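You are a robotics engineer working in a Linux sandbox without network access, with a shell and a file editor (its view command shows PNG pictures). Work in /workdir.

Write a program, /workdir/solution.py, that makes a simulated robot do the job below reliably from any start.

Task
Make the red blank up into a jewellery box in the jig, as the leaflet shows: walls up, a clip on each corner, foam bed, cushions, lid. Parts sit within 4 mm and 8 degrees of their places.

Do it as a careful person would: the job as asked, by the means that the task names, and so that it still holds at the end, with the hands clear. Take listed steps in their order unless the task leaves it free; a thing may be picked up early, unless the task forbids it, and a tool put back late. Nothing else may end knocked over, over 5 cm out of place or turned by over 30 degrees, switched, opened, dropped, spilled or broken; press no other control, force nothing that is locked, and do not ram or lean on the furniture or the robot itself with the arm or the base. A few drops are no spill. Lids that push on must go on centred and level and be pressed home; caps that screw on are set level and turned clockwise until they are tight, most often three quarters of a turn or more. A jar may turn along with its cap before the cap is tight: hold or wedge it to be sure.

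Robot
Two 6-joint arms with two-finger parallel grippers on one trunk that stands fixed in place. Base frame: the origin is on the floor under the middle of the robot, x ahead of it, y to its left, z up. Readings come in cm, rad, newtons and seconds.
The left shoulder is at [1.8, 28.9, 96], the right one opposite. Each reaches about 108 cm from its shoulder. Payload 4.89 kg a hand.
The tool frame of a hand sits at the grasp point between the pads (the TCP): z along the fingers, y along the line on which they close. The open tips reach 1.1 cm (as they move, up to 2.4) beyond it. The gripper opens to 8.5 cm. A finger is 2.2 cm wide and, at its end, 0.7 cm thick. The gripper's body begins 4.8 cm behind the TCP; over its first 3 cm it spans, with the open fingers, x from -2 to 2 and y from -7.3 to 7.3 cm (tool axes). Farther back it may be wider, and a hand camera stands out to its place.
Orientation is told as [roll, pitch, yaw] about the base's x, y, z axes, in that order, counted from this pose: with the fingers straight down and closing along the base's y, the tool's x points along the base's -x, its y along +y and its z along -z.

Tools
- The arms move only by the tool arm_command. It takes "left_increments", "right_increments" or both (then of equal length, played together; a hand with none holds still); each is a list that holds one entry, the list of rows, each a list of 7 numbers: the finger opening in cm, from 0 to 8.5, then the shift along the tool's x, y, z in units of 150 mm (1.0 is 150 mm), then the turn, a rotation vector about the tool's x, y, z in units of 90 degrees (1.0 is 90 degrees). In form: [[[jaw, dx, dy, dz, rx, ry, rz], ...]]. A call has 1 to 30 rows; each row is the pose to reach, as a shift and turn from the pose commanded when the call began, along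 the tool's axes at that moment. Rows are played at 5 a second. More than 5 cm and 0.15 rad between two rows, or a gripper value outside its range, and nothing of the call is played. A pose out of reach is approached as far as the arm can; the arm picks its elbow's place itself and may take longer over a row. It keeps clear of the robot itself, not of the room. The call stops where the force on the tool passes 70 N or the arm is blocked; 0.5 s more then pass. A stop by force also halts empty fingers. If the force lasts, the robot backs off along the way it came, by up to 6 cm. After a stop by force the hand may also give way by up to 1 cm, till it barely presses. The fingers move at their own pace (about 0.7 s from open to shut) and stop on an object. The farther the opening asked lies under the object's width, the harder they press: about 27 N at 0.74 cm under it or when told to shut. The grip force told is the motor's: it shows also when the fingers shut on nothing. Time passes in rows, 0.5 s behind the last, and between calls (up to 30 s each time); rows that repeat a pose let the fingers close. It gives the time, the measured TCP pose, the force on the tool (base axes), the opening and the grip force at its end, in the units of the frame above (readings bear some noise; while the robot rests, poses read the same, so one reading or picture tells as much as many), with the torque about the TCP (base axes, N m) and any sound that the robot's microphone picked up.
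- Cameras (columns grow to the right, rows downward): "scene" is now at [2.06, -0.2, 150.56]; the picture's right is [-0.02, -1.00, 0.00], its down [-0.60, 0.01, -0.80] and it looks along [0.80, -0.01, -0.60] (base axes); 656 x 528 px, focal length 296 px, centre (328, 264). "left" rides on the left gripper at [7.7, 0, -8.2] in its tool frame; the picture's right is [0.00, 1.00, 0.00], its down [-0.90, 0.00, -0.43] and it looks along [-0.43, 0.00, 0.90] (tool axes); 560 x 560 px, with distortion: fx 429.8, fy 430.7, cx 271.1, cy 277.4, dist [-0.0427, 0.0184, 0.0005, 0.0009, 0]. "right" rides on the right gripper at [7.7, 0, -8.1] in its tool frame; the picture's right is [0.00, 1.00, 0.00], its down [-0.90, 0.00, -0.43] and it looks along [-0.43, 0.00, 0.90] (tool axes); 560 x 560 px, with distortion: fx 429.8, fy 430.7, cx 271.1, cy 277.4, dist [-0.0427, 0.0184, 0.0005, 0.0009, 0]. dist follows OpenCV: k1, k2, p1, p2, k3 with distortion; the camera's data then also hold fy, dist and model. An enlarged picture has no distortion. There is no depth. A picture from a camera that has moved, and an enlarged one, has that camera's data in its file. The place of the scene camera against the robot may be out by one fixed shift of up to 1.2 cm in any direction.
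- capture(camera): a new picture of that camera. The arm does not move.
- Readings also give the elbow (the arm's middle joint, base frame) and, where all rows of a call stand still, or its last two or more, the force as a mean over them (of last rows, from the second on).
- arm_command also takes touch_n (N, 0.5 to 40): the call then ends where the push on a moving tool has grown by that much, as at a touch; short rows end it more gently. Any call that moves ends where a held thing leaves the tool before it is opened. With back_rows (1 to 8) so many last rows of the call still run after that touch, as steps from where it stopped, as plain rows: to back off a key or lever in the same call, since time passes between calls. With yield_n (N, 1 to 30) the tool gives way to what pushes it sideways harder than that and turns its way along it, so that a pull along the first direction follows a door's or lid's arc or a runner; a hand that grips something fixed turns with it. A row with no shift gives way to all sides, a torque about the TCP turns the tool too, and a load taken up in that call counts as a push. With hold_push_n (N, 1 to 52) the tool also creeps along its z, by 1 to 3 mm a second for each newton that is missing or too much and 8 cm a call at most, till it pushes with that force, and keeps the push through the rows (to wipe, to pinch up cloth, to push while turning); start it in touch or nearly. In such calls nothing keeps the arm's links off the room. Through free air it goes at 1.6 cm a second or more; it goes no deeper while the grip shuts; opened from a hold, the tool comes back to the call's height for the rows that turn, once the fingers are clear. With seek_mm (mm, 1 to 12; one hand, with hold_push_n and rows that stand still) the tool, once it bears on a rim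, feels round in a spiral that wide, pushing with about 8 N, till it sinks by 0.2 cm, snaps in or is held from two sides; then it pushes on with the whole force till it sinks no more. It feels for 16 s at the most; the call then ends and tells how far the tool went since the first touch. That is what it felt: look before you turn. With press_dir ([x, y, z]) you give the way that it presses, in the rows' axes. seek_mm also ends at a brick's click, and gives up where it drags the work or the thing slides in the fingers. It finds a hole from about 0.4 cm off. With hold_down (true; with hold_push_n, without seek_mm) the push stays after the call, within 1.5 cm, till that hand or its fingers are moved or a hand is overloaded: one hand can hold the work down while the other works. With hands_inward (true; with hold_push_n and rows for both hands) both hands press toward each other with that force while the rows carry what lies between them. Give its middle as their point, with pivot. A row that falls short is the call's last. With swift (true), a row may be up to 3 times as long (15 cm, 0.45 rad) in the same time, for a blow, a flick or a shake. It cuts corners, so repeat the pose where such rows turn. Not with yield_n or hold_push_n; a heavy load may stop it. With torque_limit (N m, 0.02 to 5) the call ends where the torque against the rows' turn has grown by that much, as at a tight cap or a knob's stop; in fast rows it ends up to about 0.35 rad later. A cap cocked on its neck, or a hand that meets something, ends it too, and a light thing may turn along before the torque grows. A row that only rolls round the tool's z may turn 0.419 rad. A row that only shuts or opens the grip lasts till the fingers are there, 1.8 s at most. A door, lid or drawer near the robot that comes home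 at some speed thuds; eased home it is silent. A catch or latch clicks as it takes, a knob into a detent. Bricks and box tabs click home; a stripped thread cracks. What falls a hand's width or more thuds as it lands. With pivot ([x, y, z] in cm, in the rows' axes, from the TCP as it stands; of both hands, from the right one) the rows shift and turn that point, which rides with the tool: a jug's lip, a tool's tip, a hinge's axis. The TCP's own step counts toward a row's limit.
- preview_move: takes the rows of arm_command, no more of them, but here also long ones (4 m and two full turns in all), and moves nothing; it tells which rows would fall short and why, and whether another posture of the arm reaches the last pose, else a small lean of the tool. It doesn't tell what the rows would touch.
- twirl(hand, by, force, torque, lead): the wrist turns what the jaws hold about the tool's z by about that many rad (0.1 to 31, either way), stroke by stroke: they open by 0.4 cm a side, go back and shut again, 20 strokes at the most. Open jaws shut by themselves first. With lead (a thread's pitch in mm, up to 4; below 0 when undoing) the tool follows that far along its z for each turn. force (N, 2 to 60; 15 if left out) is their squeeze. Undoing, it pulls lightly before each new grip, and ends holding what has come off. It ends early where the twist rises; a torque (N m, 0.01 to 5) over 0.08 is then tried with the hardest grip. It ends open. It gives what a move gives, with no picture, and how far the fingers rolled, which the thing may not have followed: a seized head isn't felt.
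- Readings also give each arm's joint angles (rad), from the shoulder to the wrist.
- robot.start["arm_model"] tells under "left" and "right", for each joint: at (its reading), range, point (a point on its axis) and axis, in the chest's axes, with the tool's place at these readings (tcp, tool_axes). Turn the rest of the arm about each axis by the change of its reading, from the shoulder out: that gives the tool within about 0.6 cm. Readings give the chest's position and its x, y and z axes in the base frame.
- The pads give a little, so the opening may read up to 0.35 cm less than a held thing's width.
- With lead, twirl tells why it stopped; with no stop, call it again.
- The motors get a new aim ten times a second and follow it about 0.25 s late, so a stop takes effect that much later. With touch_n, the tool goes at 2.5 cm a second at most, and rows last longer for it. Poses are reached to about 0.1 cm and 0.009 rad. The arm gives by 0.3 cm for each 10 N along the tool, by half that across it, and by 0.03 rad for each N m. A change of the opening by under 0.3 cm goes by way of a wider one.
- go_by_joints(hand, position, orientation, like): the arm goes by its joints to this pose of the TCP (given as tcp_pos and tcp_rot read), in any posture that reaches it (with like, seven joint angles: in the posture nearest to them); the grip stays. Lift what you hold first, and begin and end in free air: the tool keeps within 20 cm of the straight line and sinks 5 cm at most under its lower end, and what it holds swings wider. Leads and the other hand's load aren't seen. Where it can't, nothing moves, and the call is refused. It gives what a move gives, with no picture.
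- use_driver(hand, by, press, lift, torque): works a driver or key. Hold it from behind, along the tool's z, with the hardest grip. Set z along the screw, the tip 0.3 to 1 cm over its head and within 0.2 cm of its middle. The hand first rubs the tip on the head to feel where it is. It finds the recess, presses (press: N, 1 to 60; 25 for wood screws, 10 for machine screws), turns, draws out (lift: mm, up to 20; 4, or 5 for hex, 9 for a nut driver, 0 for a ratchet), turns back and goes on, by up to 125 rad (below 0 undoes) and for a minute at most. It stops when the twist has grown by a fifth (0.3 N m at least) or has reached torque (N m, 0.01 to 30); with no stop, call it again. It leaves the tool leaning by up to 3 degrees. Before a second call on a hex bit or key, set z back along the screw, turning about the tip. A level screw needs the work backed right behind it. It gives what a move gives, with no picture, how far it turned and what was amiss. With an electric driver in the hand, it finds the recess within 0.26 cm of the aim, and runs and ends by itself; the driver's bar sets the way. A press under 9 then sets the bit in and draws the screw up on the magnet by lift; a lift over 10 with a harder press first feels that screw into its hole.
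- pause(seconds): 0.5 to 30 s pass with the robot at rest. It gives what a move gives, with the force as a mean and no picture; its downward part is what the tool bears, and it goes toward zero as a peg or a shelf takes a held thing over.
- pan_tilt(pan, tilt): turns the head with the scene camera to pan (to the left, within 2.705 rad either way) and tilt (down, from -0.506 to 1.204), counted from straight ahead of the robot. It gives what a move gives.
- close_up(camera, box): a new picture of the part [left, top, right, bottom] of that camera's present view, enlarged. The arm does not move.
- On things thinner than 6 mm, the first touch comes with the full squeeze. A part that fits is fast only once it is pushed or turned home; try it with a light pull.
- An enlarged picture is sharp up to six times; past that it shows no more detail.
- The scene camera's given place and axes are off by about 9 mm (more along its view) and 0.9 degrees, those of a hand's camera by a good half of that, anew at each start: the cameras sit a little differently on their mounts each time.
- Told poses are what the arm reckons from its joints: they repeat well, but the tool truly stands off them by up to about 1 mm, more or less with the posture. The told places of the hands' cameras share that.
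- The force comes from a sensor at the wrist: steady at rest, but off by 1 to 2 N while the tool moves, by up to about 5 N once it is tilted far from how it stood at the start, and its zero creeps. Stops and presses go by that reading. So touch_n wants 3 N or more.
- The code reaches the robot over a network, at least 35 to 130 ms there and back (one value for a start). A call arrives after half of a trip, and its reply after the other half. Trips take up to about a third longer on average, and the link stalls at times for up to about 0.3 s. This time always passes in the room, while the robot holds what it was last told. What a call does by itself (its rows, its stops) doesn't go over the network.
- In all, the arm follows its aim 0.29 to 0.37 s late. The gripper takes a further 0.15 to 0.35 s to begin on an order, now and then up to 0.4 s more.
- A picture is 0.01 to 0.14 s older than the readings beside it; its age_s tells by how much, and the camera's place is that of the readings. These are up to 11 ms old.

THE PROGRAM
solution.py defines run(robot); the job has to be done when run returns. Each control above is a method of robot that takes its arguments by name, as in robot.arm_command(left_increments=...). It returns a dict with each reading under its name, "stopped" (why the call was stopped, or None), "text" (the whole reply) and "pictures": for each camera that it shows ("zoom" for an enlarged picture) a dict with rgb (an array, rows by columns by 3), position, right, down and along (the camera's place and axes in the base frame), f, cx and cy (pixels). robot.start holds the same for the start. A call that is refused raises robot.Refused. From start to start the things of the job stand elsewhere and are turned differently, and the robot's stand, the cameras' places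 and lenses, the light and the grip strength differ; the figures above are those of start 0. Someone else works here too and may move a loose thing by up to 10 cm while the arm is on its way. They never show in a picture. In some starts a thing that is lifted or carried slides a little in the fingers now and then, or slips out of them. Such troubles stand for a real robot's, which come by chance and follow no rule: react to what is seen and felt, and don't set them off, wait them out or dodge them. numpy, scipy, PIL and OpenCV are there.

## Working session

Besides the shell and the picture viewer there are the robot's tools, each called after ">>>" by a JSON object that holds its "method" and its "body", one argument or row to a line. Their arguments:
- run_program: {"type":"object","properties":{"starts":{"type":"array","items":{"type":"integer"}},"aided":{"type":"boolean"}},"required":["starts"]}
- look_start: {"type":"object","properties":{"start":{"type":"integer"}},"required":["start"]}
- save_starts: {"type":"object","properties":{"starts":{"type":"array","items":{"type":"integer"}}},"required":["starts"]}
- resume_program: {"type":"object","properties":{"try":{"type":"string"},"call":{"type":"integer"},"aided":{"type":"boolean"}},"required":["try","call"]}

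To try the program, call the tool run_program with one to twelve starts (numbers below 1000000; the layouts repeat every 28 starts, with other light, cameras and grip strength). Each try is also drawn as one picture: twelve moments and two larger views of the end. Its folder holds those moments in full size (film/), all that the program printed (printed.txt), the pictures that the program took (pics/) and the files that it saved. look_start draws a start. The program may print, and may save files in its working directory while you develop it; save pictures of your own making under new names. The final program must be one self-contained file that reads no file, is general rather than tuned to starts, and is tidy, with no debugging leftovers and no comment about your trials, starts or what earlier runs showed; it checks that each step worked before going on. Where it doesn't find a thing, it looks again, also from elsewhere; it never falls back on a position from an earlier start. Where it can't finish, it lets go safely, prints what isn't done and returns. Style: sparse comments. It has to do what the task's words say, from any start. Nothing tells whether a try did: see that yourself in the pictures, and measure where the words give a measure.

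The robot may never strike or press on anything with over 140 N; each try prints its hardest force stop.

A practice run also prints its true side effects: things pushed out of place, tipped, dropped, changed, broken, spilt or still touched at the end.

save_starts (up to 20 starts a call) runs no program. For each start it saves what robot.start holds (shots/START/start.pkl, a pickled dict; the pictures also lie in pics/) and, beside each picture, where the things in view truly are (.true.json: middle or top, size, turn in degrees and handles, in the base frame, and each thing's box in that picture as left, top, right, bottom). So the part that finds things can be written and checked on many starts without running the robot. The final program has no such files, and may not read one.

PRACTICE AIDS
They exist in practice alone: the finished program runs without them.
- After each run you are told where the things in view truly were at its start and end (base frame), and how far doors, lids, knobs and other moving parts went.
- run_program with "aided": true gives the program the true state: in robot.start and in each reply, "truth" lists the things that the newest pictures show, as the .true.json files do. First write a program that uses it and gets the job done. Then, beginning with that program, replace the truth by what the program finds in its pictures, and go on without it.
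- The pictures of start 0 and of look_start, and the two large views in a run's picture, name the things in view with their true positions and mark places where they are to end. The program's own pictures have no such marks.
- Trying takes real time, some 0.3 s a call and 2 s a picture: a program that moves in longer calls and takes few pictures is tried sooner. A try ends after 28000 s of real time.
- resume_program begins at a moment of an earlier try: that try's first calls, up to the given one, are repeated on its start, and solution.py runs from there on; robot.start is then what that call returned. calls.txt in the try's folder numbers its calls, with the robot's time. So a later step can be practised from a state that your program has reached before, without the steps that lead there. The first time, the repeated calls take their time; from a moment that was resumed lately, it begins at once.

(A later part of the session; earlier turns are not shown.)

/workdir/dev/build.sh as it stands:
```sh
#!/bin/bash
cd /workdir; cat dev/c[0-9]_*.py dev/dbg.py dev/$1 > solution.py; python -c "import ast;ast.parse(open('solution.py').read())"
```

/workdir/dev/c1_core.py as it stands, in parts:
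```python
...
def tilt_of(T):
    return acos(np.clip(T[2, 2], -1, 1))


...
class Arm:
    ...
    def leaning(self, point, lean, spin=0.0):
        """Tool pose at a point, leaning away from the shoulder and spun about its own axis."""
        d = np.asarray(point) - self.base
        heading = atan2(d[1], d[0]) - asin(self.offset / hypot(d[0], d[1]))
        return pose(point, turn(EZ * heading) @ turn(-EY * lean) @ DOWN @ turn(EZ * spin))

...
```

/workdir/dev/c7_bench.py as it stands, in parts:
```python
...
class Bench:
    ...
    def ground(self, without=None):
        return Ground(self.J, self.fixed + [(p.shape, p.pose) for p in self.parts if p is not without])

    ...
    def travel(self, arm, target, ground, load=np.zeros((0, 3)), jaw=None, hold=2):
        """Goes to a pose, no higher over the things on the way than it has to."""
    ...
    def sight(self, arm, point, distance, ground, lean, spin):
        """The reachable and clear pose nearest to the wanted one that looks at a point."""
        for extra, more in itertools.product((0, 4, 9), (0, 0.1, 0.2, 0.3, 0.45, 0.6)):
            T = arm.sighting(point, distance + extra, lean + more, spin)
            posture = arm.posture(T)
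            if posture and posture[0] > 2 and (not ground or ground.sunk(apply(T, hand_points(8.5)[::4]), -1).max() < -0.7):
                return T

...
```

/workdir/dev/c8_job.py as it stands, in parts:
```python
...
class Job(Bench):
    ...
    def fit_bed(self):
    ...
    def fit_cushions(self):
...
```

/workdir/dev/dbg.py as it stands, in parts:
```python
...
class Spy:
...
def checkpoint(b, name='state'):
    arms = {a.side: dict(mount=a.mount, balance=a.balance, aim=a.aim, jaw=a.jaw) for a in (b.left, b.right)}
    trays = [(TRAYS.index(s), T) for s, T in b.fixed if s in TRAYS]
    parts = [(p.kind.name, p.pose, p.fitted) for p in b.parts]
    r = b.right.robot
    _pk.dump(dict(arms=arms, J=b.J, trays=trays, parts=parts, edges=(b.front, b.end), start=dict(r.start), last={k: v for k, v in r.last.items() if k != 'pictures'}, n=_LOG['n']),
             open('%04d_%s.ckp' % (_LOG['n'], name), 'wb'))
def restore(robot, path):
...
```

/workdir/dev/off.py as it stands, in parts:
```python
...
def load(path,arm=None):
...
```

```bash
cd /workdir/dev; cat > e_5.py <<'EOF'
def run(robot):
    robot = Spy(robot)
    b = restore(robot, '/workdir/runs/017_start13/0380_clip.ckp')
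    b.fit_bed()
    checkpoint(b, 'bed')
    b.fit_cushions()
    checkpoint(b, 'cushions')
    R = b.right
    b.travel(R, R.leaning([52, -48, 105], 0.2), b.ground(), jaw=8.5)
    robot.capture(camera='scene')
    robot.close_up(camera='scene', box=[340, 150, 480, 260])
EOF
./build.sh e_5.py
```

```text
(no output)
```

>>> {"method": "resume_program", "body": {
  "try": "017_start13",
  "call": 380,
  "aided": true
}}

```text
start 13: the program crashed; ended at 1066 s after 248 calls; force stops 0; side effects: foam bed is still touched; picture: runs/018_start13/film.png
truly, at the start (base frame, cm): red tray blank middle [79.2, 19.0, 77.1], turned -90.0 degrees; corner clip middle [73.6, -20.8, 75.2], turned 171.0 degrees; corner clip middle [86.7, -31.8, 75.2], turned -139.0 degrees; corner clip middle [95.6, -15.7, 74.0], turned 1.0 degrees; corner clip middle [69.3, 8.4, 75.2], turned 87.0 degrees; foam bed middle [79.2, -32.5, 75.2], turned -90.0 degrees; ring cushion middle [69.7, -0.5, 75.7], turned -148.0 degrees; ring cushion middle [84.9, -18.8, 75.7], turned -141.0 degrees; ribboned lid middle [83.6, 42.3, 76.0], turned 141.0 degrees; red tray blank left wall middle [79.2, 27.0, 77.1], turned to -0.0 degrees (shut 90.0, open 0.0); red tray blank near wall middle [72.7, 19.0, 77.1], turned to -0.0 degrees (shut 90.0, open 0.0); red tray blank far wall middle [85.7, 19.0, 77.1], turned to -0.0 degrees (shut 90.0, open 0.0); red tray blank right wall middle [79.2, 11.0, 77.1], turned to -0.0 degrees (shut 90.0, open 0.0); front left blank near short wall middle [93.5, 30.6, 73.1], turned to 0.0 degrees (shut 0.0, open 90.0); front left blank left long wall middle [99.7, 37.0, 73.1], turned to 0.0 degrees (shut 0.0, open 90.0); front right blank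 near short wall middle [93.5, 14.4, 73.1], turned to 0.0 degrees (shut 0.0, open 90.0)
truly, at the end (base frame, cm): red tray blank middle [81.9, -5.5, 77.1], turned -107.0 degrees; corner clip middle [78.9, 9.8, 75.2], turned 7.0 degrees; corner clip middle [71.1, -8.4, 75.2], turned 36.0 degrees; corner clip middle [72.5, 5.5, 75.2], turned 120.0 degrees; foam bed middle [81.0, -1.3, 79.6], turned -90.0 degrees; ring cushion middle [69.6, -1.0, 75.7], turned -148.0 degrees; ring cushion middle [84.7, -19.4, 75.7], turned -141.0 degrees; ribboned lid middle [83.8, 41.9, 75.9], turned 141.0 degrees; red tray blank left wall middle [84.0, 2.0, 77.2], turned to 33.0 degrees (shut 90.0, open 0.0); forming jig middle [81.1, -2.1, 75.7], turned -90.0 degrees; red tray blank near wall middle [76.0, -3.7, 76.9], turned to 42.0 degrees (shut 90.0, open 0.0); plywood board middle [79.1, 0.4, 75.0], turned -90.0 degrees; red tray blank far wall middle [87.4, -7.0, 79.3], turned to 49.0 degrees (shut 90.0, open 0.0); red tray blank right wall middle [79.6, -12.7, 78.7], turned to 41.5 degrees (shut 90.0, open 0.0); taped tray middle [99.0, -1.5, 73.9], turned -86.0 degrees; front right blank near short wall middle [93.5, 14.4, 73.1], turned to 0.0 degrees (shut 0.0, open 90.0)
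truly, parts that move: red tray blank left wall turns from 90 (shut) to 0 (open) degrees: -0 at the start, -0 to 89.4 on the way, 33 at the end; red tray blank near wall turns from 90 (shut) to 0 (open) degrees: -0 at the start, -0 to 91 on the way, 42 at the end; red tray blank far wall turns from 90 (shut) to 0 (open) degrees: -0 at the start, -0 to 85.8 on the way, 49 at the end; red tray blank right wall turns from 90 (shut) to 0 (open) degrees: -0 at the start, -0 to 90.4 on the way, 41.5 at the end; front left blank near short wall turns from 0 (shut) to 90 (open) degrees: 0 at the start, 0 to 0 on the way, 0 at the end; front left blank left long wall turns from 0 (shut) to 90 (open) degrees: 0 at the start, 0 to 0 on the way, 0 at the end; front right blank near short wall turns from 0 (shut) to 90 (open) degrees: 0 at the start, 0 to 0 on the way, 0 at the end; front right blank right long wall turns from 0 (shut) to 90 (open) degrees: 0 at the start, 0 to 0 on the way, 0 at the end
Traceback (most recent call last):
  File "solution.py", line 1576, in run
    b.fit_bed()
    ~~~~~~~~~^^
  File "solution.py", line 1468, in fit_bed
    raise Trouble('the foam bed is not in the box')
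<run_path>.Trouble: the foam bed is not in the box
```

```bash
cd /workdir; cut -c1-330 runs/018_start13/log.txt | head -70; ls runs/018_start13
```

```text
[390 552s] press [-0.0 0.0 0.92] [-10.1 -3.7 21.4] -1.129
[392 558s] [[[left 49.9]] [[[82.7 -3.4 77.0] -113.0 5]]]
[398 578s] inspect foam bed [-2.053 -30.988 0.088] [[4.537 0.842 1] [4.535 0.842 1]] [ERR [-0.01 -0.12 -0.01] 0 -90.0]
[398 578s] plan 0.26 0 [0.0 0.0 1.12] width 1.7 leans 0.01 0.0 strains 0.106 0.153
[400 585s] take foam bed [3.59 0.851] [0.004 -0.014 0.001] [ERR [-0.01 -0.13 -0.01] 0 -90.0]
[402 588s]    right [75.42 -25.68 78.4] [-0.004 -0.133 -0.094] F [0.7 0.5 0.8] gap 3.29 0.1 stopped in row 4 (right hand): the force on the tool changed by as much as was asked; the comma []
[410 612s] inspect foam bed [-2.293 -31.504 0.101] [[4.653 0.84 1] [4.636 0.838 1]] [ERR [0.01 -0.08 0.01] 0 -90.0]
[410 613s] plan -0.74 -1 [0.0 0.0 1.12] width 1.7 leans 0.014 0.0 strains 0.106 0.153
[412 622s] take foam bed [3.854 0.854] [0.015 -0.008 -0.001] [ERR [0.02 -0.09 0.0] 0 -90.0]
[415 629s] gripped 1.7 1.79 [0.2 -0.3 -0.3]
[417 636s] in hand foam bed [2.912 2.715 0.866 1.559 0.054 1.651] [-0.066 0.004 -0.011] [-0.001 -0.006 0.002] [ERR [0.16 -0.08 -0.04] 1 -90.0]
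[418 638s]    settle [-0.071 0.023 0.07] 0.005
[419 640s]    settle [0.029 0.013 0.05] 0.006
[420 642s]    settle [-0.001 0.023 -0.03] 0.009
[421 646s]    right [81.22 -1.66 80.93] [-0.003 0.002 -0.007] F [0.5 -0.4 1.0] gap 1.79 35.1 stopped in row 7 (right hand): the force on the tool changed by as much as was asked; the comma []
[422 648s] lower [0.0 0.0 0.0] 2.69 [0.1 -0.2 1.5] [0.02 -0.01 -0.01] [[[far 49.2] [left 27.5] [near 40.6] [right 41.3]] [[[83.4 -4.6 77.2] -106.0 9]]] [ERR [0.18 -0.06 -0.0] 1 -90.0]
[423 651s]    more [0.0 0.0 0.0] 2.53 [-0.8 0.2 2.0] [0.03 -0.11 0.02]
[425 656s] in hand foam bed [3.162 3.022 1.176 1.625 0.416 1.876] [0.0 0.004 0.008] [-0.001 0.004 0.001] [ERR [0.13 -0.02 0.01] 1 -90.0]
[426 658s]    settle [-0.022 -0.034 -0.108] 0.01
[427 660s]    settle [0.008 0.096 0.102] 0.004
[428 662s]    settle [0.048 -0.004 -0.018] 0.006
[429 666s]    right [81.35 -1.61 80.77] [-0.003 0.0 0.0] F [0.0 -0.3 0.7] gap 1.79 35.3 stopped in row 7 (right hand): the force on the tool changed by as much as was asked; the comma []
[430 668s] lower [0.12 0.0 0.0] 2.522 [-0.2 -0.2 0.8] [0.04 -0.03 -0.02] [[[far 49.2] [left 24.0] [near 37.7] [right 41.4]] [[[83.6 -4.9 77.2] -104.0 9]]] [ERR [0.12 -0.11 -0.07] 1 -90.0]
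[431 671s]    more [0.12 0.0 0.0] 2.502 [-0.8 -0.4 3.1] [0.02 -0.02 -0.03]
[433 676s] in hand foam bed [3.123 2.928 0.99 1.436 0.417 2.016] [0.0 0.003 0.007] [-0.0 0.002 0.0] [ERR [0.18 -0.15 -0.04] 0 -90.0]
[434 679s]    settle [-0.018 -0.013 0.035] 0.002
[435 681s]    settle [-0.018 -0.023 -0.065] 0.002
[436 683s]    settle [-0.008 -0.053 0.055] 0.002
[437 687s]    right [81.14 -1.53 80.78] [-0.003 0.0 0.0] F [-0.2 -0.1 0.5] gap 1.79 35.3 stopped in row 7 (right hand): the force on the tool changed by as much as was asked; the comma []
[438 688s] lower [-0.111 0.101 0.0] 2.525 [-1.0 0.4 0.8] [-0.08 -0.1 0.02] [[[far 49.2] [left 25.3] [near 39.1] [right 41.4]] [[[83.4 -5.0 77.2] -105.0 10]]] [ERR [0.11 -0.02 -0.07] 0 -90.0]
[439 691s]    more [-0.111 0.101 0.0] 2.495 [-1.0 0.2 3.0] [-0.06 -0.12 0.03]
[441 694s] in hand foam bed [3.379 3.238 1.109 1.67 0.235 2.012] [-0.0 0.002 0.013] [0.0 0.004 0.0] [ERR [0.1 -0.02 -0.06] 0 -89.0]
[442 696s]    settle [0.054 -0.041 0.022] 0.009
[443 699s]    settle [-0.046 0.039 0.002] 0.005
[444 701s]    settle [-0.036 0.039 0.012] 0.01
[445 704s]    right [81.21 -1.82 80.81] [-0.004 -0.009 0.0] F [0.5 -0.4 0.3] gap 1.79 35.7 stopped in row 7 (right hand): the force on the tool changed by as much as was asked; the comma []
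[446 706s] lower [0.016 -0.179 0.0] 2.542 [0.2 -0.2 1.0] [0.02 0.02 0.0] [[[far 49.2] [left 26.6] [near 41.0] [right 41.4]] [[[83.2 -5.0 77.2] -106.0 10]]] [ERR [0.09 -0.02 -0.05] 0 -90.0]
[447 708s]    more [0.016 -0.179 0.0] 2.512 [-1.0 0.0 3.4] [-0.04 -0.07 0.01]
[449 712s] in hand foam bed [3.03 2.884 0.98 1.656 0.347 1.631] [-0.001 0.001 -0.021] [0.0 -0.008 -0.0] [ERR [0.09 -0.12 0.02] 0 -90.0]
[450 714s]    settle [-0.013 0.054 -0.028] 0.007
[451 715s]    settle [-0.003 -0.046 0.072] 0.007
[452 717s]    settle [0.007 0.044 -0.058] 0.008
[453 720s]    right [81.38 -1.39 80.77] [-0.004 0.0 0.007] F [0.5 -0.3 -0.5] gap 1.79 35.1 stopped in row 7 (right hand): the force on the tool changed by as much as was asked; the comma []
[454 721s] lower [0.128 0.167 0.0] 2.522 [0.6 -0.1 0.1] [0.0 0.12 0.0] [[[far 49.2] [left 24.3] [near 41.2] [right 41.4]] [[[83.2 -5.2 77.2] -106.0 10]]] [ERR [0.15 -0.08 0.03] 0 -90.0]
[455 723s]    more [0.128 0.167 0.0] 2.492 [0.2 1.2 3.0] [0.01 0.12 0.02]
[457 728s] in hand foam bed [3.105 2.932 1.036 1.586 0.226 1.937] [-0.001 0.0 0.009] [0.0 0.001 -0.0] [ERR [0.16 -0.03 -0.07] 0 -90.0]
[458 731s]    settle [-0.026 -0.016 -0.007] 0.004
[459 735s]    right [80.99 -1.67 80.71] [-0.004 0.0 -0.002] F [-0.1 -0.2 0.7] gap 1.79 35.6 stopped in row 7 (right hand): the force on the tool changed by as much as was asked; the comma []
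[460 737s] lower [-0.236 -0.042 0.0] 2.453 [-0.3 -0.5 1.0] [0.08 0.04 0.04] [[[far 49.1] [left 24.5] [near 38.2] [right 41.4]] [[[83.1 -5.2 77.2] -106.0 9]]] [ERR [0.16 -0.06 -0.04] 0 -90.0]
[461 739s]    more [-0.236 -0.042 0.0] 2.433 [-0.6 -0.4 3.4] [-0.02 0.03 -0.01]
[463 742s] in hand foam bed [3.296 3.159 1.141 1.744 0.221 1.714] [0.001 0.0 0.006] [0.0 0.003 -0.0] [ERR [0.16 -0.07 0.0] 0 -90.0]
[464 745s]    settle [-0.014 -0.053 -0.023] 0.004
[465 747s]    settle [-0.064 0.047 0.067] 0.009
[466 749s]    settle [0.086 -0.053 -0.023] 0.006
[467 753s]    right [81.46 -1.82 80.76] [-0.002 0.0 0.007] F [-0.2 -0.2 0.7] gap 1.79 35.7 stopped in row 7 (right hand): the force on the tool changed by as much as was asked; the comma []
[468 755s] lower [0.228 -0.145 0.0] 2.497 [-0.4 -0.3 1.3] [0.07 0.0 0.01] [[[far 49.1] [left 23.0] [near 39.9] [right 41.4]] [[[83.0 -5.2 77.2] -107.0 9]]] [ERR [0.13 -0.11 0.0] 0 -90.0]
[469 758s]    more [0.228 -0.145 0.0] 2.467 [-1.0 -0.2 3.9] [-0.02 -0.05 -0.02]
[471 763s] in hand foam bed [3.251 3.111 0.968 1.592 0.261 1.101] [-0.0 -0.001 -0.008] [0.0 -0.002 0.0] [ERR [0.13 -0.11 0.02] 0 -90.0]
[472 767s]    settle [0.057 0.053 0.004] 0.004
[473 769s]    settle [-0.053 0.033 0.004] 0.004
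[474 771s]    settle [0.057 -0.047 0.014] 0.005
[475 775s]    right [81.13 -1.38 80.68] [-0.001 -0.002 0.0] F [0.1 -0.3 0.1] gap 1.79 34.9 stopped in row 7 (right hand): the force on the tool changed by as much as was asked; the comma []
[476 776s] lower [-0.078 0.29 0.0] 2.424 [-0.4 -0.3 0.5] [0.05 -0.04 0.01] [[[far 49.1] [left 23.6] [near 39.5] [right 41.4]] [[[82.9 -5.3 77.2] -107.0 9]]] [ERR [0.1 -0.07 -0.07] 0 -90.0]
[477 779s]    more [-0.078 0.29 0.0] 2.414 [-1.4 -0.4 3.3] [0.0 -0.11 -0.01]
[479 783s] in hand foam bed [3.227 3.053 0.994 1.748 0.217 1.742] [0.002 -0.0 0.013] [0.0 0.004 0.0] [ERR [0.11 -0.07 -0.03] 0 -90.0]
[485 803s] inspect foam bed [-0.088 0.023 5.259] [[5.003 0.812 5] [4.995 0.812 5]] [ERR [0.05 -0.13 0.01] 4 -86.0]
[485 803s] plan 0.2 0 [0.0 0.0 1.12] width 1.7 leans 0.086 0.0 strains 0.031 0.153
[487 810s] take foam bed [3.98 0.751] [0.027 -0.011 0.0] [ERR [0.08 -0.14 0.01] 4 -86.0]
[490 816s] gripped 1.7 1.79 [0.1 0.4 0.1]
[492 821s] in hand foam bed [3.146 3.013 1.199 1.789 0.809 1.651] [-0.01 0.002 0.08] [-0.001 -0.0 0.001] [ERR [0.2 -0.1 -0.06] 1 -90.0]
0398_inspect.pkl
0400_take.pkl
0410_inspect.pkl
0412_take.pkl
0417_hand.pkl
0425_hand.pkl
0433_hand.pkl
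0441_hand.pkl
0449_hand.pkl
0457_hand.pkl
0463_hand.pkl
0471_hand.pkl
0479_hand.pkl
0485_inspect.pkl
0487_take.pkl
0492_hand.pkl
0500_hand.pkl
0508_hand.pkl
0516_hand.pkl
0524_hand.pkl
0530_hand.pkl
0538_hand.pkl
0546_hand.pkl
0554_hand.pkl
0560_inspect.pkl
0562_take.pkl
0567_hand.pkl
0575_hand.pkl
0582_hand.pkl
0590_hand.pkl
0598_hand.pkl
0604_hand.pkl
0612_hand.pkl
0620_hand.pkl
0628_hand.pkl
calls.txt
film
film.png
log.txt
pics
printed.txt
solution.py
```

View /workdir/runs/018_start13/film.png

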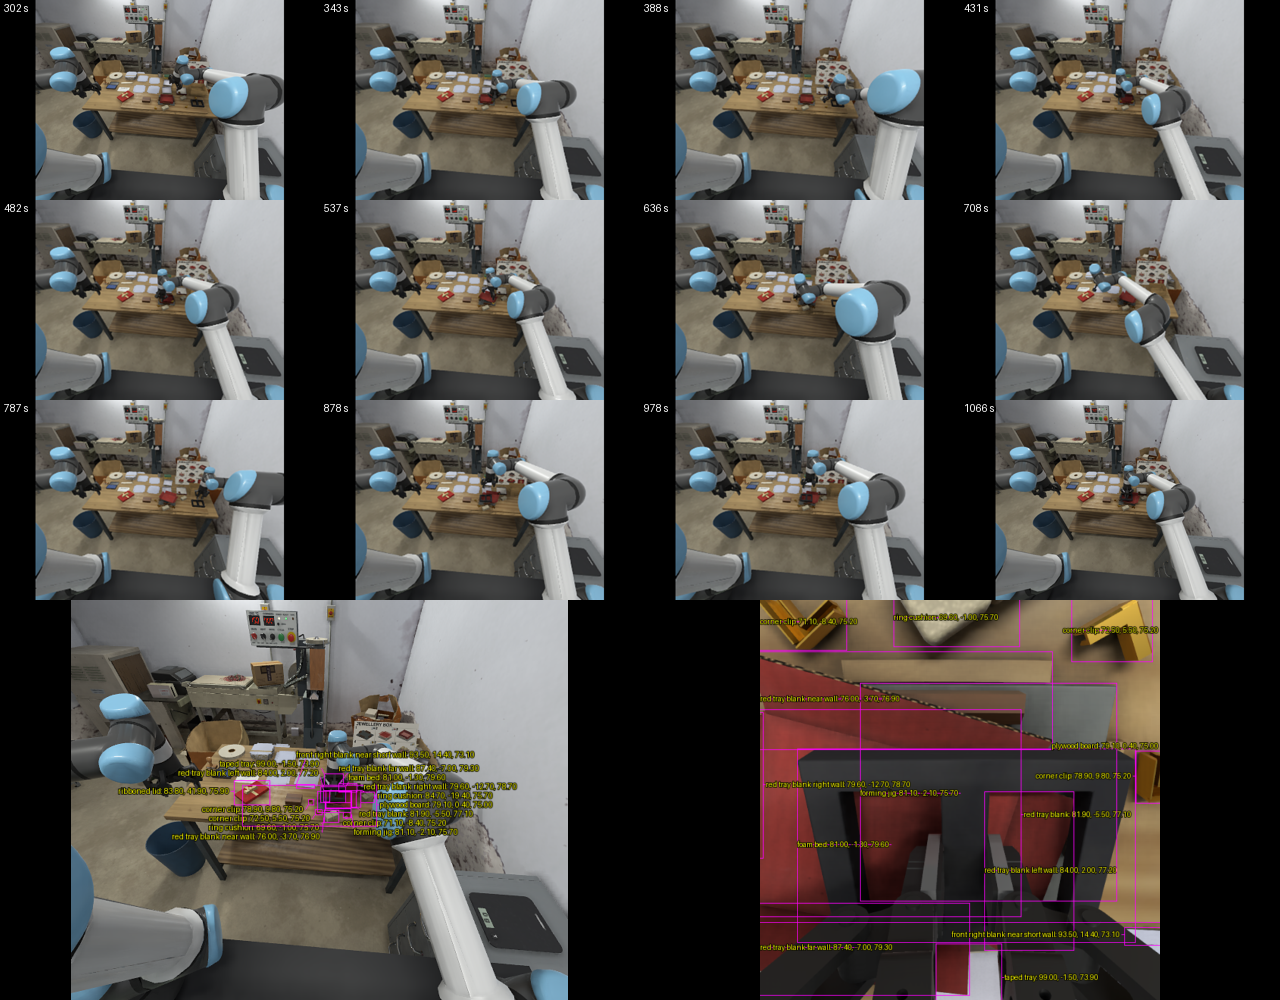

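```bash
cd /workdir; sed -n 1,5p runs/018_start13/calls.txt | cut -c1-250; echo; grep -n "" runs/017_start13/calls.txt | sed -n 160,215p | cut -c1-200; echo; grep -n "" runs/018_start13/calls.txt | sed -n 160,215p | cut -c1-200
```

```text
1 2.5 s arm_command
2 8.3 s arm_command
3 8.4 s close_up
4 11.4 s arm_command
5 11.5 s close_up

160:160 297.1 s arm_command
161:161 297.2 s close_up
162:162 301.6 s arm_command
163:163 301.7 s close_up
164:164 301.8 s close_up
165:165 305.5 s arm_command
166:166 305.5 s close_up
167:167 310.0 s arm_command
168:168 310.0 s close_up
169:169 315.5 s arm_command
170:170 315.5 s close_up
171:171 324.7 s arm_command
172:172 324.8 s close_up
173:173 326.3 s arm_command
174:174 328.5 s arm_command
175:175 330.8 s arm_command
176:176 334.2 s arm_command
177:177 334.2 s close_up
178:178 336.0 s arm_command
179:179 338.1 s arm_command
180:180 338.1 s close_up
181:181 340.2 s arm_command
182:182 340.2 s close_up
183:183 341.7 s arm_command
184:184 341.7 s close_up
185:185 343.2 s arm_command
186:186 343.2 s close_up
187:187 344.9 s arm_command
188:188 344.9 s close_up
189:189 346.4 s arm_command
190:190 346.4 s close_up
191:191 348.3 s arm_command
192:192 349.7 s arm_command
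193:193 352.5 s arm_command
194:194 353.9 s arm_command
195:195 355.2 s arm_command
196:196 356.4 s arm_command
197:197 357.7 s arm_command
198:198 358.9 s arm_command
199:199 365.7 s arm_command
200:200 365.7 s close_up
201:201 371.2 s arm_command
202:202 371.2 s close_up
203:203 375.7 s arm_command
204:204 375.8 s close_up
205:205 378.3 s arm_command
206:206 378.4 s close_up
207:207 382.8 s arm_command
208:208 382.9 s close_up
209:209 388.3 s arm_command
210:210 388.4 s close_up
211:211 397.2 s arm_command
212:212 398.6 s arm_command
213:213 398.7 s close_up
214:214 400.2 s arm_command
215:215 402.4 s arm_command

160:160 297.1 s arm_command
161:161 297.2 s close_up
162:162 301.6 s arm_command
163:163 301.7 s close_up
164:164 301.8 s close_up
165:165 305.5 s arm_command
166:166 305.5 s close_up
167:167 310.0 s arm_command
168:168 310.0 s close_up
169:169 315.5 s arm_command
170:170 315.5 s close_up
171:171 324.7 s arm_command
172:172 324.8 s close_up
173:173 326.3 s arm_command
174:174 328.5 s arm_command
175:175 330.8 s arm_command
176:176 334.2 s arm_command
177:177 334.2 s close_up
178:178 336.0 s arm_command
179:179 338.1 s arm_command
180:180 338.1 s close_up
181:181 340.2 s arm_command
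182:182 340.2 s close_up
183:183 341.7 s arm_command
184:184 341.7 s close_up
185:185 343.2 s arm_command
186:186 343.2 s close_up
187:187 344.9 s arm_command
188:188 344.9 s close_up
189:189 346.4 s arm_command
190:190 346.4 s close_up
191:191 348.3 s arm_command
192:192 349.7 s arm_command
193:193 352.5 s arm_command
194:194 353.9 s arm_command
195:195 355.2 s arm_command
196:196 356.4 s arm_command
197:197 357.7 s arm_command
198:198 358.9 s arm_command
199:199 365.7 s arm_command
200:200 365.7 s close_up
201:201 371.2 s arm_command
202:202 371.2 s close_up
203:203 375.7 s arm_command
204:204 375.8 s close_up
205:205 378.3 s arm_command
206:206 378.4 s close_up
207:207 382.8 s arm_command
208:208 382.9 s close_up
209:209 388.3 s arm_command
210:210 388.4 s close_up
211:211 397.2 s arm_command
212:212 398.6 s arm_command
213:213 398.7 s close_up
214:214 400.2 s arm_command
215:215 402.4 s arm_command
```

```bash
cd /workdir; cut -c1-200 runs/017_start13/log.txt | head -60; diff <(sed -n '/^class Arm/,/def move/p' runs/017_start13/solution.py) <(sed -n '/^class Arm/,/def move/p' solution.py)
```

```text
[170 387s] inspect clip [5.41 -30.231 0.214] [[5.107 0.923 0] [2.219 0.925 5]] [ERR [-0.02 -0.02 0.11] 0 -139.0]
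[170 387s] plan 3.296 0 [-4.18 -5.68 2.65] width 0.72 leans 0.002 0.0 strains 0.123 2.515
[172 396s] take clip [5.293 0.953] [0.01 -0.004 -0.0] [ERR [-0.01 -0.03 0.11] 0 -139.0]
[175 402s] gripped 0.72 0.69 [0.1 0.1 -0.4]
[177 409s] in hand clip [5.043 4.902 4.687 4.844 2.511 1.805] [0.002 0.005 0.181] [0.0 0.036 0.0] [ERR [0.18 -0.1 -0.05] 0 180.0]
[178 412s]    right [77.47 -8.39 82.01] [-0.001 -0.038 0.0] F [-0.3 0.0 -0.2] gap 0.69 43.6  []
[179 414s]    right [77.47 -8.37 81.07] [-0.001 -0.038 0.0] F [-0.2 -0.2 -0.5] gap 0.69 43.6  []
[180 416s] [-0.325 -0.246 0.976] [[far 85.8] [left 89.1] [near 88.0] [right 85.5]] [ERR [0.17 -0.03 -0.09] 2 180.0]
[181 419s]    right [77.82 -8.07 81.07] [-0.003 -0.038 0.0] F [-0.5 -1.1 0.0] gap 0.69 43.9  []
[182 420s] [0.025 0.05 0.974] [[far 85.8] [left 87.5] [near 88.0] [right 88.7]] [ERR [0.12 -0.03 -0.09] 2 180.0]
[183 423s]    right [77.84 -8.1 80.88] [-0.003 -0.038 0.0] F [0.0 -0.6 -0.2] gap 0.69 43.4  []
[184 424s] [0.045 0.021 0.784] [[far 85.7] [left 86.1] [near 88.1] [right 89.1]] [ERR [0.14 -0.06 -0.08] 2 180.0]
[185 427s]    right [77.83 -8.03 80.5] [-0.003 -0.038 0.0] F [-0.1 -1.1 0.2] gap 0.69 44.0  []
[186 428s] [0.035 0.091 0.404] [[far 85.6] [left 85.3] [near 88.1] [right 90.4]] [ERR [0.13 -0.09 -0.06] 2 180.0]
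[187 431s]    right [77.87 -8.07 80.23] [-0.004 -0.037 0.0] F [-0.6 -0.6 0.1] gap 0.69 43.7  []
[188 433s] [0.072 0.048 0.134] [[far 85.1] [left 85.2] [near 88.6] [right 90.2]] [ERR [0.17 -0.03 -0.03] 2 180.0]
[189 435s]    right [77.85 -8.07 80.02] [-0.002 -0.037 0.0] F [-0.6 -0.1 2.0] gap 0.69 44.1  []
[190 436s] [0.052 0.053 -0.074] [[far 84.8] [left 85.1] [near 88.6] [right 90.0]] [ERR [0.15 -0.03 -0.04] 2 180.0]
[191 438s]    right [77.86 -8.07 79.94] [-0.002 -0.037 0.0] F [0.5 -0.3 0.3] gap 1.47 0.1  []
[192 440s]    right [77.75 -8.0 83.88] [-0.002 -0.037 0.0] F [0.3 0.3 -0.5] gap 1.47 0.1  []
[193 443s]    right [77.38 -7.62 82.71] [-0.002 -0.029 0.277] F [0.0 0.2 0.1] gap 0.0 35.0  []
[194 446s]    right [77.38 -7.63 81.21] [-0.002 -0.029 0.277] F [-0.1 -0.1 0.0] gap 0.0 35.2  []
[195 447s]    right [77.4 -7.61 80.92] [-0.002 -0.029 0.277] F [0.0 0.3 2.4] gap 0.0 33.7  []
[196 449s]    right [77.42 -7.61 80.88] [-0.002 -0.028 0.277] F [-2.0 -0.6 11.7] gap 0.0 33.9  []
[197 451s]    right [77.42 -7.65 80.85] [0.0 -0.029 0.277] F [-3.0 0.3 18.4] gap 0.0 34.0  []
[197 451s] press [-4.93 -6.43 3.65] [-3.0 0.1 18.3] 0.341
[198 453s]    right [77.49 -7.55 82.35] [-0.002 -0.029 0.277] F [0.0 0.5 -0.3] gap 0.0 35.5  []
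[204 471s] seated clip [5.341 0.872] [-0.037 0.006 0.082] 0.017 [ERR [0.09 -0.08 0.04] 0 180.0]
[210 486s] inspect clip [-7.615 -19.292 0.228] [[4.824 0.917 0] [0.616 0.861 14]] [ERR [0.08 -0.09 0.14] 0 171.0]
[210 487s] plan 3.263 0 [-4.18 5.68 2.65] width 0.72 leans 0.008 0.0 strains 0.004 2.57
[213 498s] take clip [5.045 0.947] [0.032 0.005 -0.0] [ERR [0.11 -0.08 0.14] 0 171.0]
[216 504s] gripped 0.72 0.69 [0.1 0.3 -0.7]
[218 513s] in hand clip [4.438 4.297 3.842 4.318 1.319 1.141] [-0.015 0.004 0.199] [0.0 0.052 0.0] [ERR [0.12 -0.06 -0.12] 1 90.0]
[219 514s]    right [77.61 5.34 82.03] [0.0 -0.052 0.0] F [-0.4 0.1 -0.7] gap 0.69 44.0  []
[220 517s]    right [77.6 5.34 81.17] [0.0 -0.052 0.0] F [0.4 0.5 -0.3] gap 0.69 43.8  []
[221 518s] [-0.427 -0.208 1.048] [[far 85.2] [left 84.9] [near 88.3] [right 89.4]] [ERR [0.21 -0.1 -0.01] 2 90.0]
[222 521s]    right [77.91 5.02 81.17] [0.0 -0.051 -0.002] F [-0.7 1.4 -0.4] gap 0.69 43.4  []
[223 522s] [-0.109 0.098 1.049] [[far 84.4] [left 86.9] [near 89.5] [right 88.6]] [ERR [0.21 -0.11 -0.11] 2 90.0]
[224 525s]    right [77.9 5.03 80.81] [0.0 -0.052 0.0] F [-0.4 0.4 -0.1] gap 0.69 43.6  []
[225 526s] [-0.117 0.092 0.688] [[far 84.3] [left 86.8] [near 89.1] [right 87.9]] [ERR [0.21 -0.11 -0.07] 2 90.0]
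[226 530s]    right [77.87 5.04 80.5] [0.0 -0.052 0.0] F [0.1 0.9 0.1] gap 0.69 43.9  []
[227 531s] [-0.127 0.062 0.378] [[far 84.1] [left 86.7] [near 89.0] [right 87.8]] [ERR [0.18 -0.1 -0.08] 2 90.0]
[228 535s]    right [77.88 5.03 80.24] [0.0 -0.052 0.0] F [-0.3 0.1 -0.3] gap 0.69 43.6  []
[229 537s] [-0.117 0.072 0.118] [[far 83.8] [left 86.5] [near 89.0] [right 87.8]] [ERR [0.19 -0.11 -0.04] 2 90.0]
[230 540s]    right [77.84 5.06 80.02] [0.0 -0.052 0.0] F [-0.1 0.5 2.5] gap 0.69 43.6  []
[231 541s] [-0.147 0.032 -0.102] [[far 83.4] [left 86.4] [near 89.2] [right 87.8]] [ERR [0.15 -0.08 -0.06] 2 90.0]
[232 543s]    right [77.86 5.06 79.94] [0.0 -0.052 0.0] F [-0.1 0.4 -0.8] gap 1.47 0.0  []
[233 544s]    right [77.63 5.04 83.89] [0.0 -0.052 0.0] F [0.1 0.3 -1.0] gap 1.47 0.0  []
[234 547s]    right [77.39 5.33 82.73] [0.0 -0.029 0.426] F [-0.1 0.3 -0.4] gap 0.0 34.5  []
[235 549s]    right [77.38 5.35 81.22] [0.0 -0.029 0.426] F [0.3 0.1 -0.3] gap 0.0 35.0  []
[236 550s]    right [77.43 5.34 80.9] [0.0 -0.029 0.426] F [-0.2 -0.3 2.4] gap 0.0 33.7  []
[237 553s]    right [77.45 5.38 80.86] [0.0 -0.032 0.426] F [-1.8 -0.5 9.4] gap 0.0 34.2  []
[238 555s]    right [77.43 5.4 80.84] [0.0 -0.033 0.426] F [-1.4 -0.7 16.2] gap 0.0 34.0  []
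[238 555s] press [-4.93 6.43 3.65] [-1.3 -1.0 16.6] 0.351
[239 557s]    right [77.47 5.5 82.35] [0.0 -0.03 0.426] F [0.4 0.1 -1.0] gap 0.0 34.8  []
[245 576s] seated clip [5.778 0.754] [-0.047 0.166 0.064] 0.008 [ERR [0.12 -0.22 0.04] 1 90.0]
[251 592s] inspect clip [-11.927 9.937 0.221] [[3.856 0.94 2] [3.882 0.929 2]] [ERR [0.07 -0.09 0.05] 0 87.0]
[251 593s] plan 3.442 0 [4.18 -5.68 2.65] width 0.72 leans 0.031 0.0 strains 0.116 2.665
[253 598s] take clip [3.947 0.952] [0.023 -0.039 0.001] [ERR [0.1 -0.13 0.05] 0 87.0]
[256 606s] gripped 0.72 0.69 [0.4 0.1 -0.3]
```

```bash
cd /workdir/dev; cat > t19.py <<'EOF'
from off import *
import types
b=Job(types.SimpleNamespace(start=_st))
for J in [(86.2,-21.5),(81.2,-21.5),(76.2,-1.5),(86.2,-1.5)]:
    p=np.array([*J,75.1])
    out=[]
    for lean,spin,extra in [(0.3, -1.6, 0), (0.15, 0, 0), (0.55, 0, 3), (0.3, 1.6, 0), (0.45, 2.8, 0)]:
        T=b.sight(b.left,p,27+extra,None,lean,spin)
        out.append(None if T is None else (round(pi-tilt_of(T),2), (T[:3,3]-p).round(0).tolist()))
    print(J,out)
import json
for s in range(28):
    ts={}
    for f in glob.glob(f'/workdir/shots/{s}/pics/*.true.json'):
        d=json.load(open(f)); d=d['things'] if isinstance(d,dict) else d
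        for t in d: ts[(t['name'],tuple(t['centre']))]=t
    g=lambda n:[t for k,t in ts.items() if k[0]==n]
    bl=g('red tray blank'); J=np.array(bl[0]['centre'][:2])-(-2,20.5) if bl else None
    print(s,J,'lid',[(t['centre'],t['yaw'],t['tilt']) for t in g('ribboned lid')],'foam',[(t['centre'],t['yaw'],t['tilt']) for t in g('foam bed')])
EOF
python t19.py
```

```text
Traceback (most recent call last):
  File "/workdir/dev/t19.py", line 3, in <module>
    b=Job(types.SimpleNamespace(start=_st))
                                      ^^^
NameError: name '_st' is not defined
```

```bash
cd /workdir/dev; sed -i 's/^from off import \*/from off import *\nfrom off import _st/' t19.py; python t19.py
```

```text
(86.2, -21.5) [(0.4, [-7.0, -0.0, 15.0]), (0.25, [-7.0, 4.0, 15.0]), (0.55, [-12.0, 7.0, 13.0]), (0.4, [-3.0, 7.0, 15.0]), (0.45, [-3.0, 3.0, 16.0])]
(81.2, -21.5) [(0.3, [-6.0, -1.0, 16.0]), (0.15, [-5.0, 3.0, 16.0]), (0.55, [-12.0, 8.0, 13.0]), (0.3, [-2.0, 6.0, 16.0]), (0.45, [-2.0, 3.0, 16.0])]
(76.2, -1.5) [(0.3, [-6.0, -2.0, 16.0]), (0.15, [-6.0, 2.0, 16.0]), (0.55, [-13.0, 5.0, 13.0]), (0.3, [-3.0, 5.0, 16.0]), (0.45, [-3.0, 3.0, 16.0])]
(86.2, -1.5) [(0.3, [-6.0, -2.0, 16.0]), (0.15, [-6.0, 2.0, 16.0]), (0.55, [-14.0, 5.0, 13.0]), (0.3, [-3.0, 5.0, 16.0]), (0.45, [-3.0, 3.0, 16.0])]
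0 [ 86.2 -11.5] lid [([84.5, 31.0, 76.1], -173.0, 0)] foam [([80.3, -45.8, 75.2], 110.0, 0)]
1 [ 86.2 -21.5] lid [([85.9, 17.1, 76.1], -22.0, 0)] foam [([90.2, -59.4, 75.2], 177.0, 0)]
2 [ 81.2 -11.5] lid [([82.4, 35.9, 75.7], -97.0, 7)] foam [([79.5, -47.8, 75.2], -158.0, 0)]
3 [76.2 -6.5] lid [([68.7, 33.6, 76.1], -121.0, 0)] foam [([72.3, -44.5, 75.2], -143.0, 0)]
4 [81.2 -1.5] lid [([81.5, 44.8, 75.9], 133.0, 7)] foam [([75.9, -39.8, 75.2], 32.0, 0)]
5 [81.2 -6.5] lid [([74.4, 33.5, 76.1], 108.0, 0)] foam [([79.2, -37.5, 75.2], -90.0, 0)]
6 [ 81.2 -11.5] lid [([85.4, 26.8, 76.1], 171.0, 0)] foam [([83.0, -33.3, 75.2], 94.0, 0)]
7 [ 81.2 -16.5] lid [([75.4, 25.8, 76.1], -111.0, 0)] foam [([79.1, -49.6, 75.2], 113.0, 0)]
8 [ 86.2 -11.5] lid [([90.2, 29.2, 76.1], -154.0, 9)] foam [([78.1, -43.5, 75.2], -155.0, 0)]
9 [86.2 -6.5] lid [([79.9, 37.0, 76.0], -21.0, 8)] foam [([87.9, -36.7, 75.2], -18.0, 0)]
10 [86.2 -6.5] lid [([78.0, 36.6, 76.1], -75.0, 11)] foam [([77.7, -42.1, 75.2], -159.0, 0)]
11 [ 81.2 -16.5] lid [([73.2, 27.5, 75.8], 175.0, 7)] foam [([79.2, -47.5, 75.2], -90.0, 0)]
12 [86.2 -6.5] lid [([81.1, 36.7, 76.1], 172.0, 0)] foam [([88.1, -36.8, 75.2], -16.0, 0)]
13 [81.2 -1.5] lid [([83.6, 42.3, 76.0], 141.0, 8)] foam [([79.2, -32.5, 75.2], -90.0, 0)]
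14 [ 81.2 -11.5] lid [([88.3, 28.1, 75.9], 156.0, 8)] foam [([81.6, -52.3, 74.9], -52.0, 9)]
15 [86.2 -1.5] lid [([80.8, 43.6, 76.0], 112.0, 8)] foam [([81.9, -41.1, 75.1], -115.0, 10)]
16 [81.2 -1.5] lid [([78.1, 45.0, 75.8], -88.0, 8)] foam [([73.2, -35.4, 75.2], -173.0, 0)]
17 [81.2 -6.5] lid [([76.6, 36.9, 76.1], 2.0, 0)] foam [([80.4, -40.8, 75.2], 83.0, 0)]
18 [ 86.2 -11.5] lid [([78.8, 34.0, 76.0], 120.0, 8)] foam [([88.7, -51.4, 75.1], 114.0, 10)]
19 [ 76.2 -11.5] lid [([82.3, 32.4, 75.8], -83.0, 6)] foam [([77.2, -43.0, 75.2], 149.0, 0)]
20 [ 76.2 -11.5] lid [([70.9, 30.4, 76.1], -28.0, 0)] foam [([76.5, -50.2, 75.2], 140.0, 0)]
21 [ 86.2 -21.5] lid [([85.3, 20.1, 76.1], 171.0, 0)] foam [([81.8, -62.0, 74.9], 85.0, 10)]
22 [ 86.2 -11.5] lid [([86.2, 30.1, 76.1], 129.0, 0)] foam [([79.7, -44.0, 75.2], 51.0, 0)]
23 [86.2 -1.5] lid [([83.6, 44.6, 75.9], 105.0, 8)] foam [([84.2, -32.5, 75.2], -90.0, 0)]
24 [81.2 -1.5] lid [([76.8, 39.5, 76.1], 170.0, 0)] foam [([82.6, -37.2, 75.2], 140.0, 0)]
25 [81.2 -1.5] lid [([82.7, 39.6, 76.1], -36.0, 0)] foam [([79.2, -32.5, 75.2], -90.0, 0)]
26 [81.2 -6.5] lid [([84.6, 32.6, 76.1], 85.0, 0)] foam [([76.6, -46.3, 75.1], 63.0, 10)]
27 [ 86.2 -16.5] lid [([90.7, 26.0, 75.9], 123.0, 8)] foam [([83.6, -51.5, 75.2], 91.0, 0)]
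```

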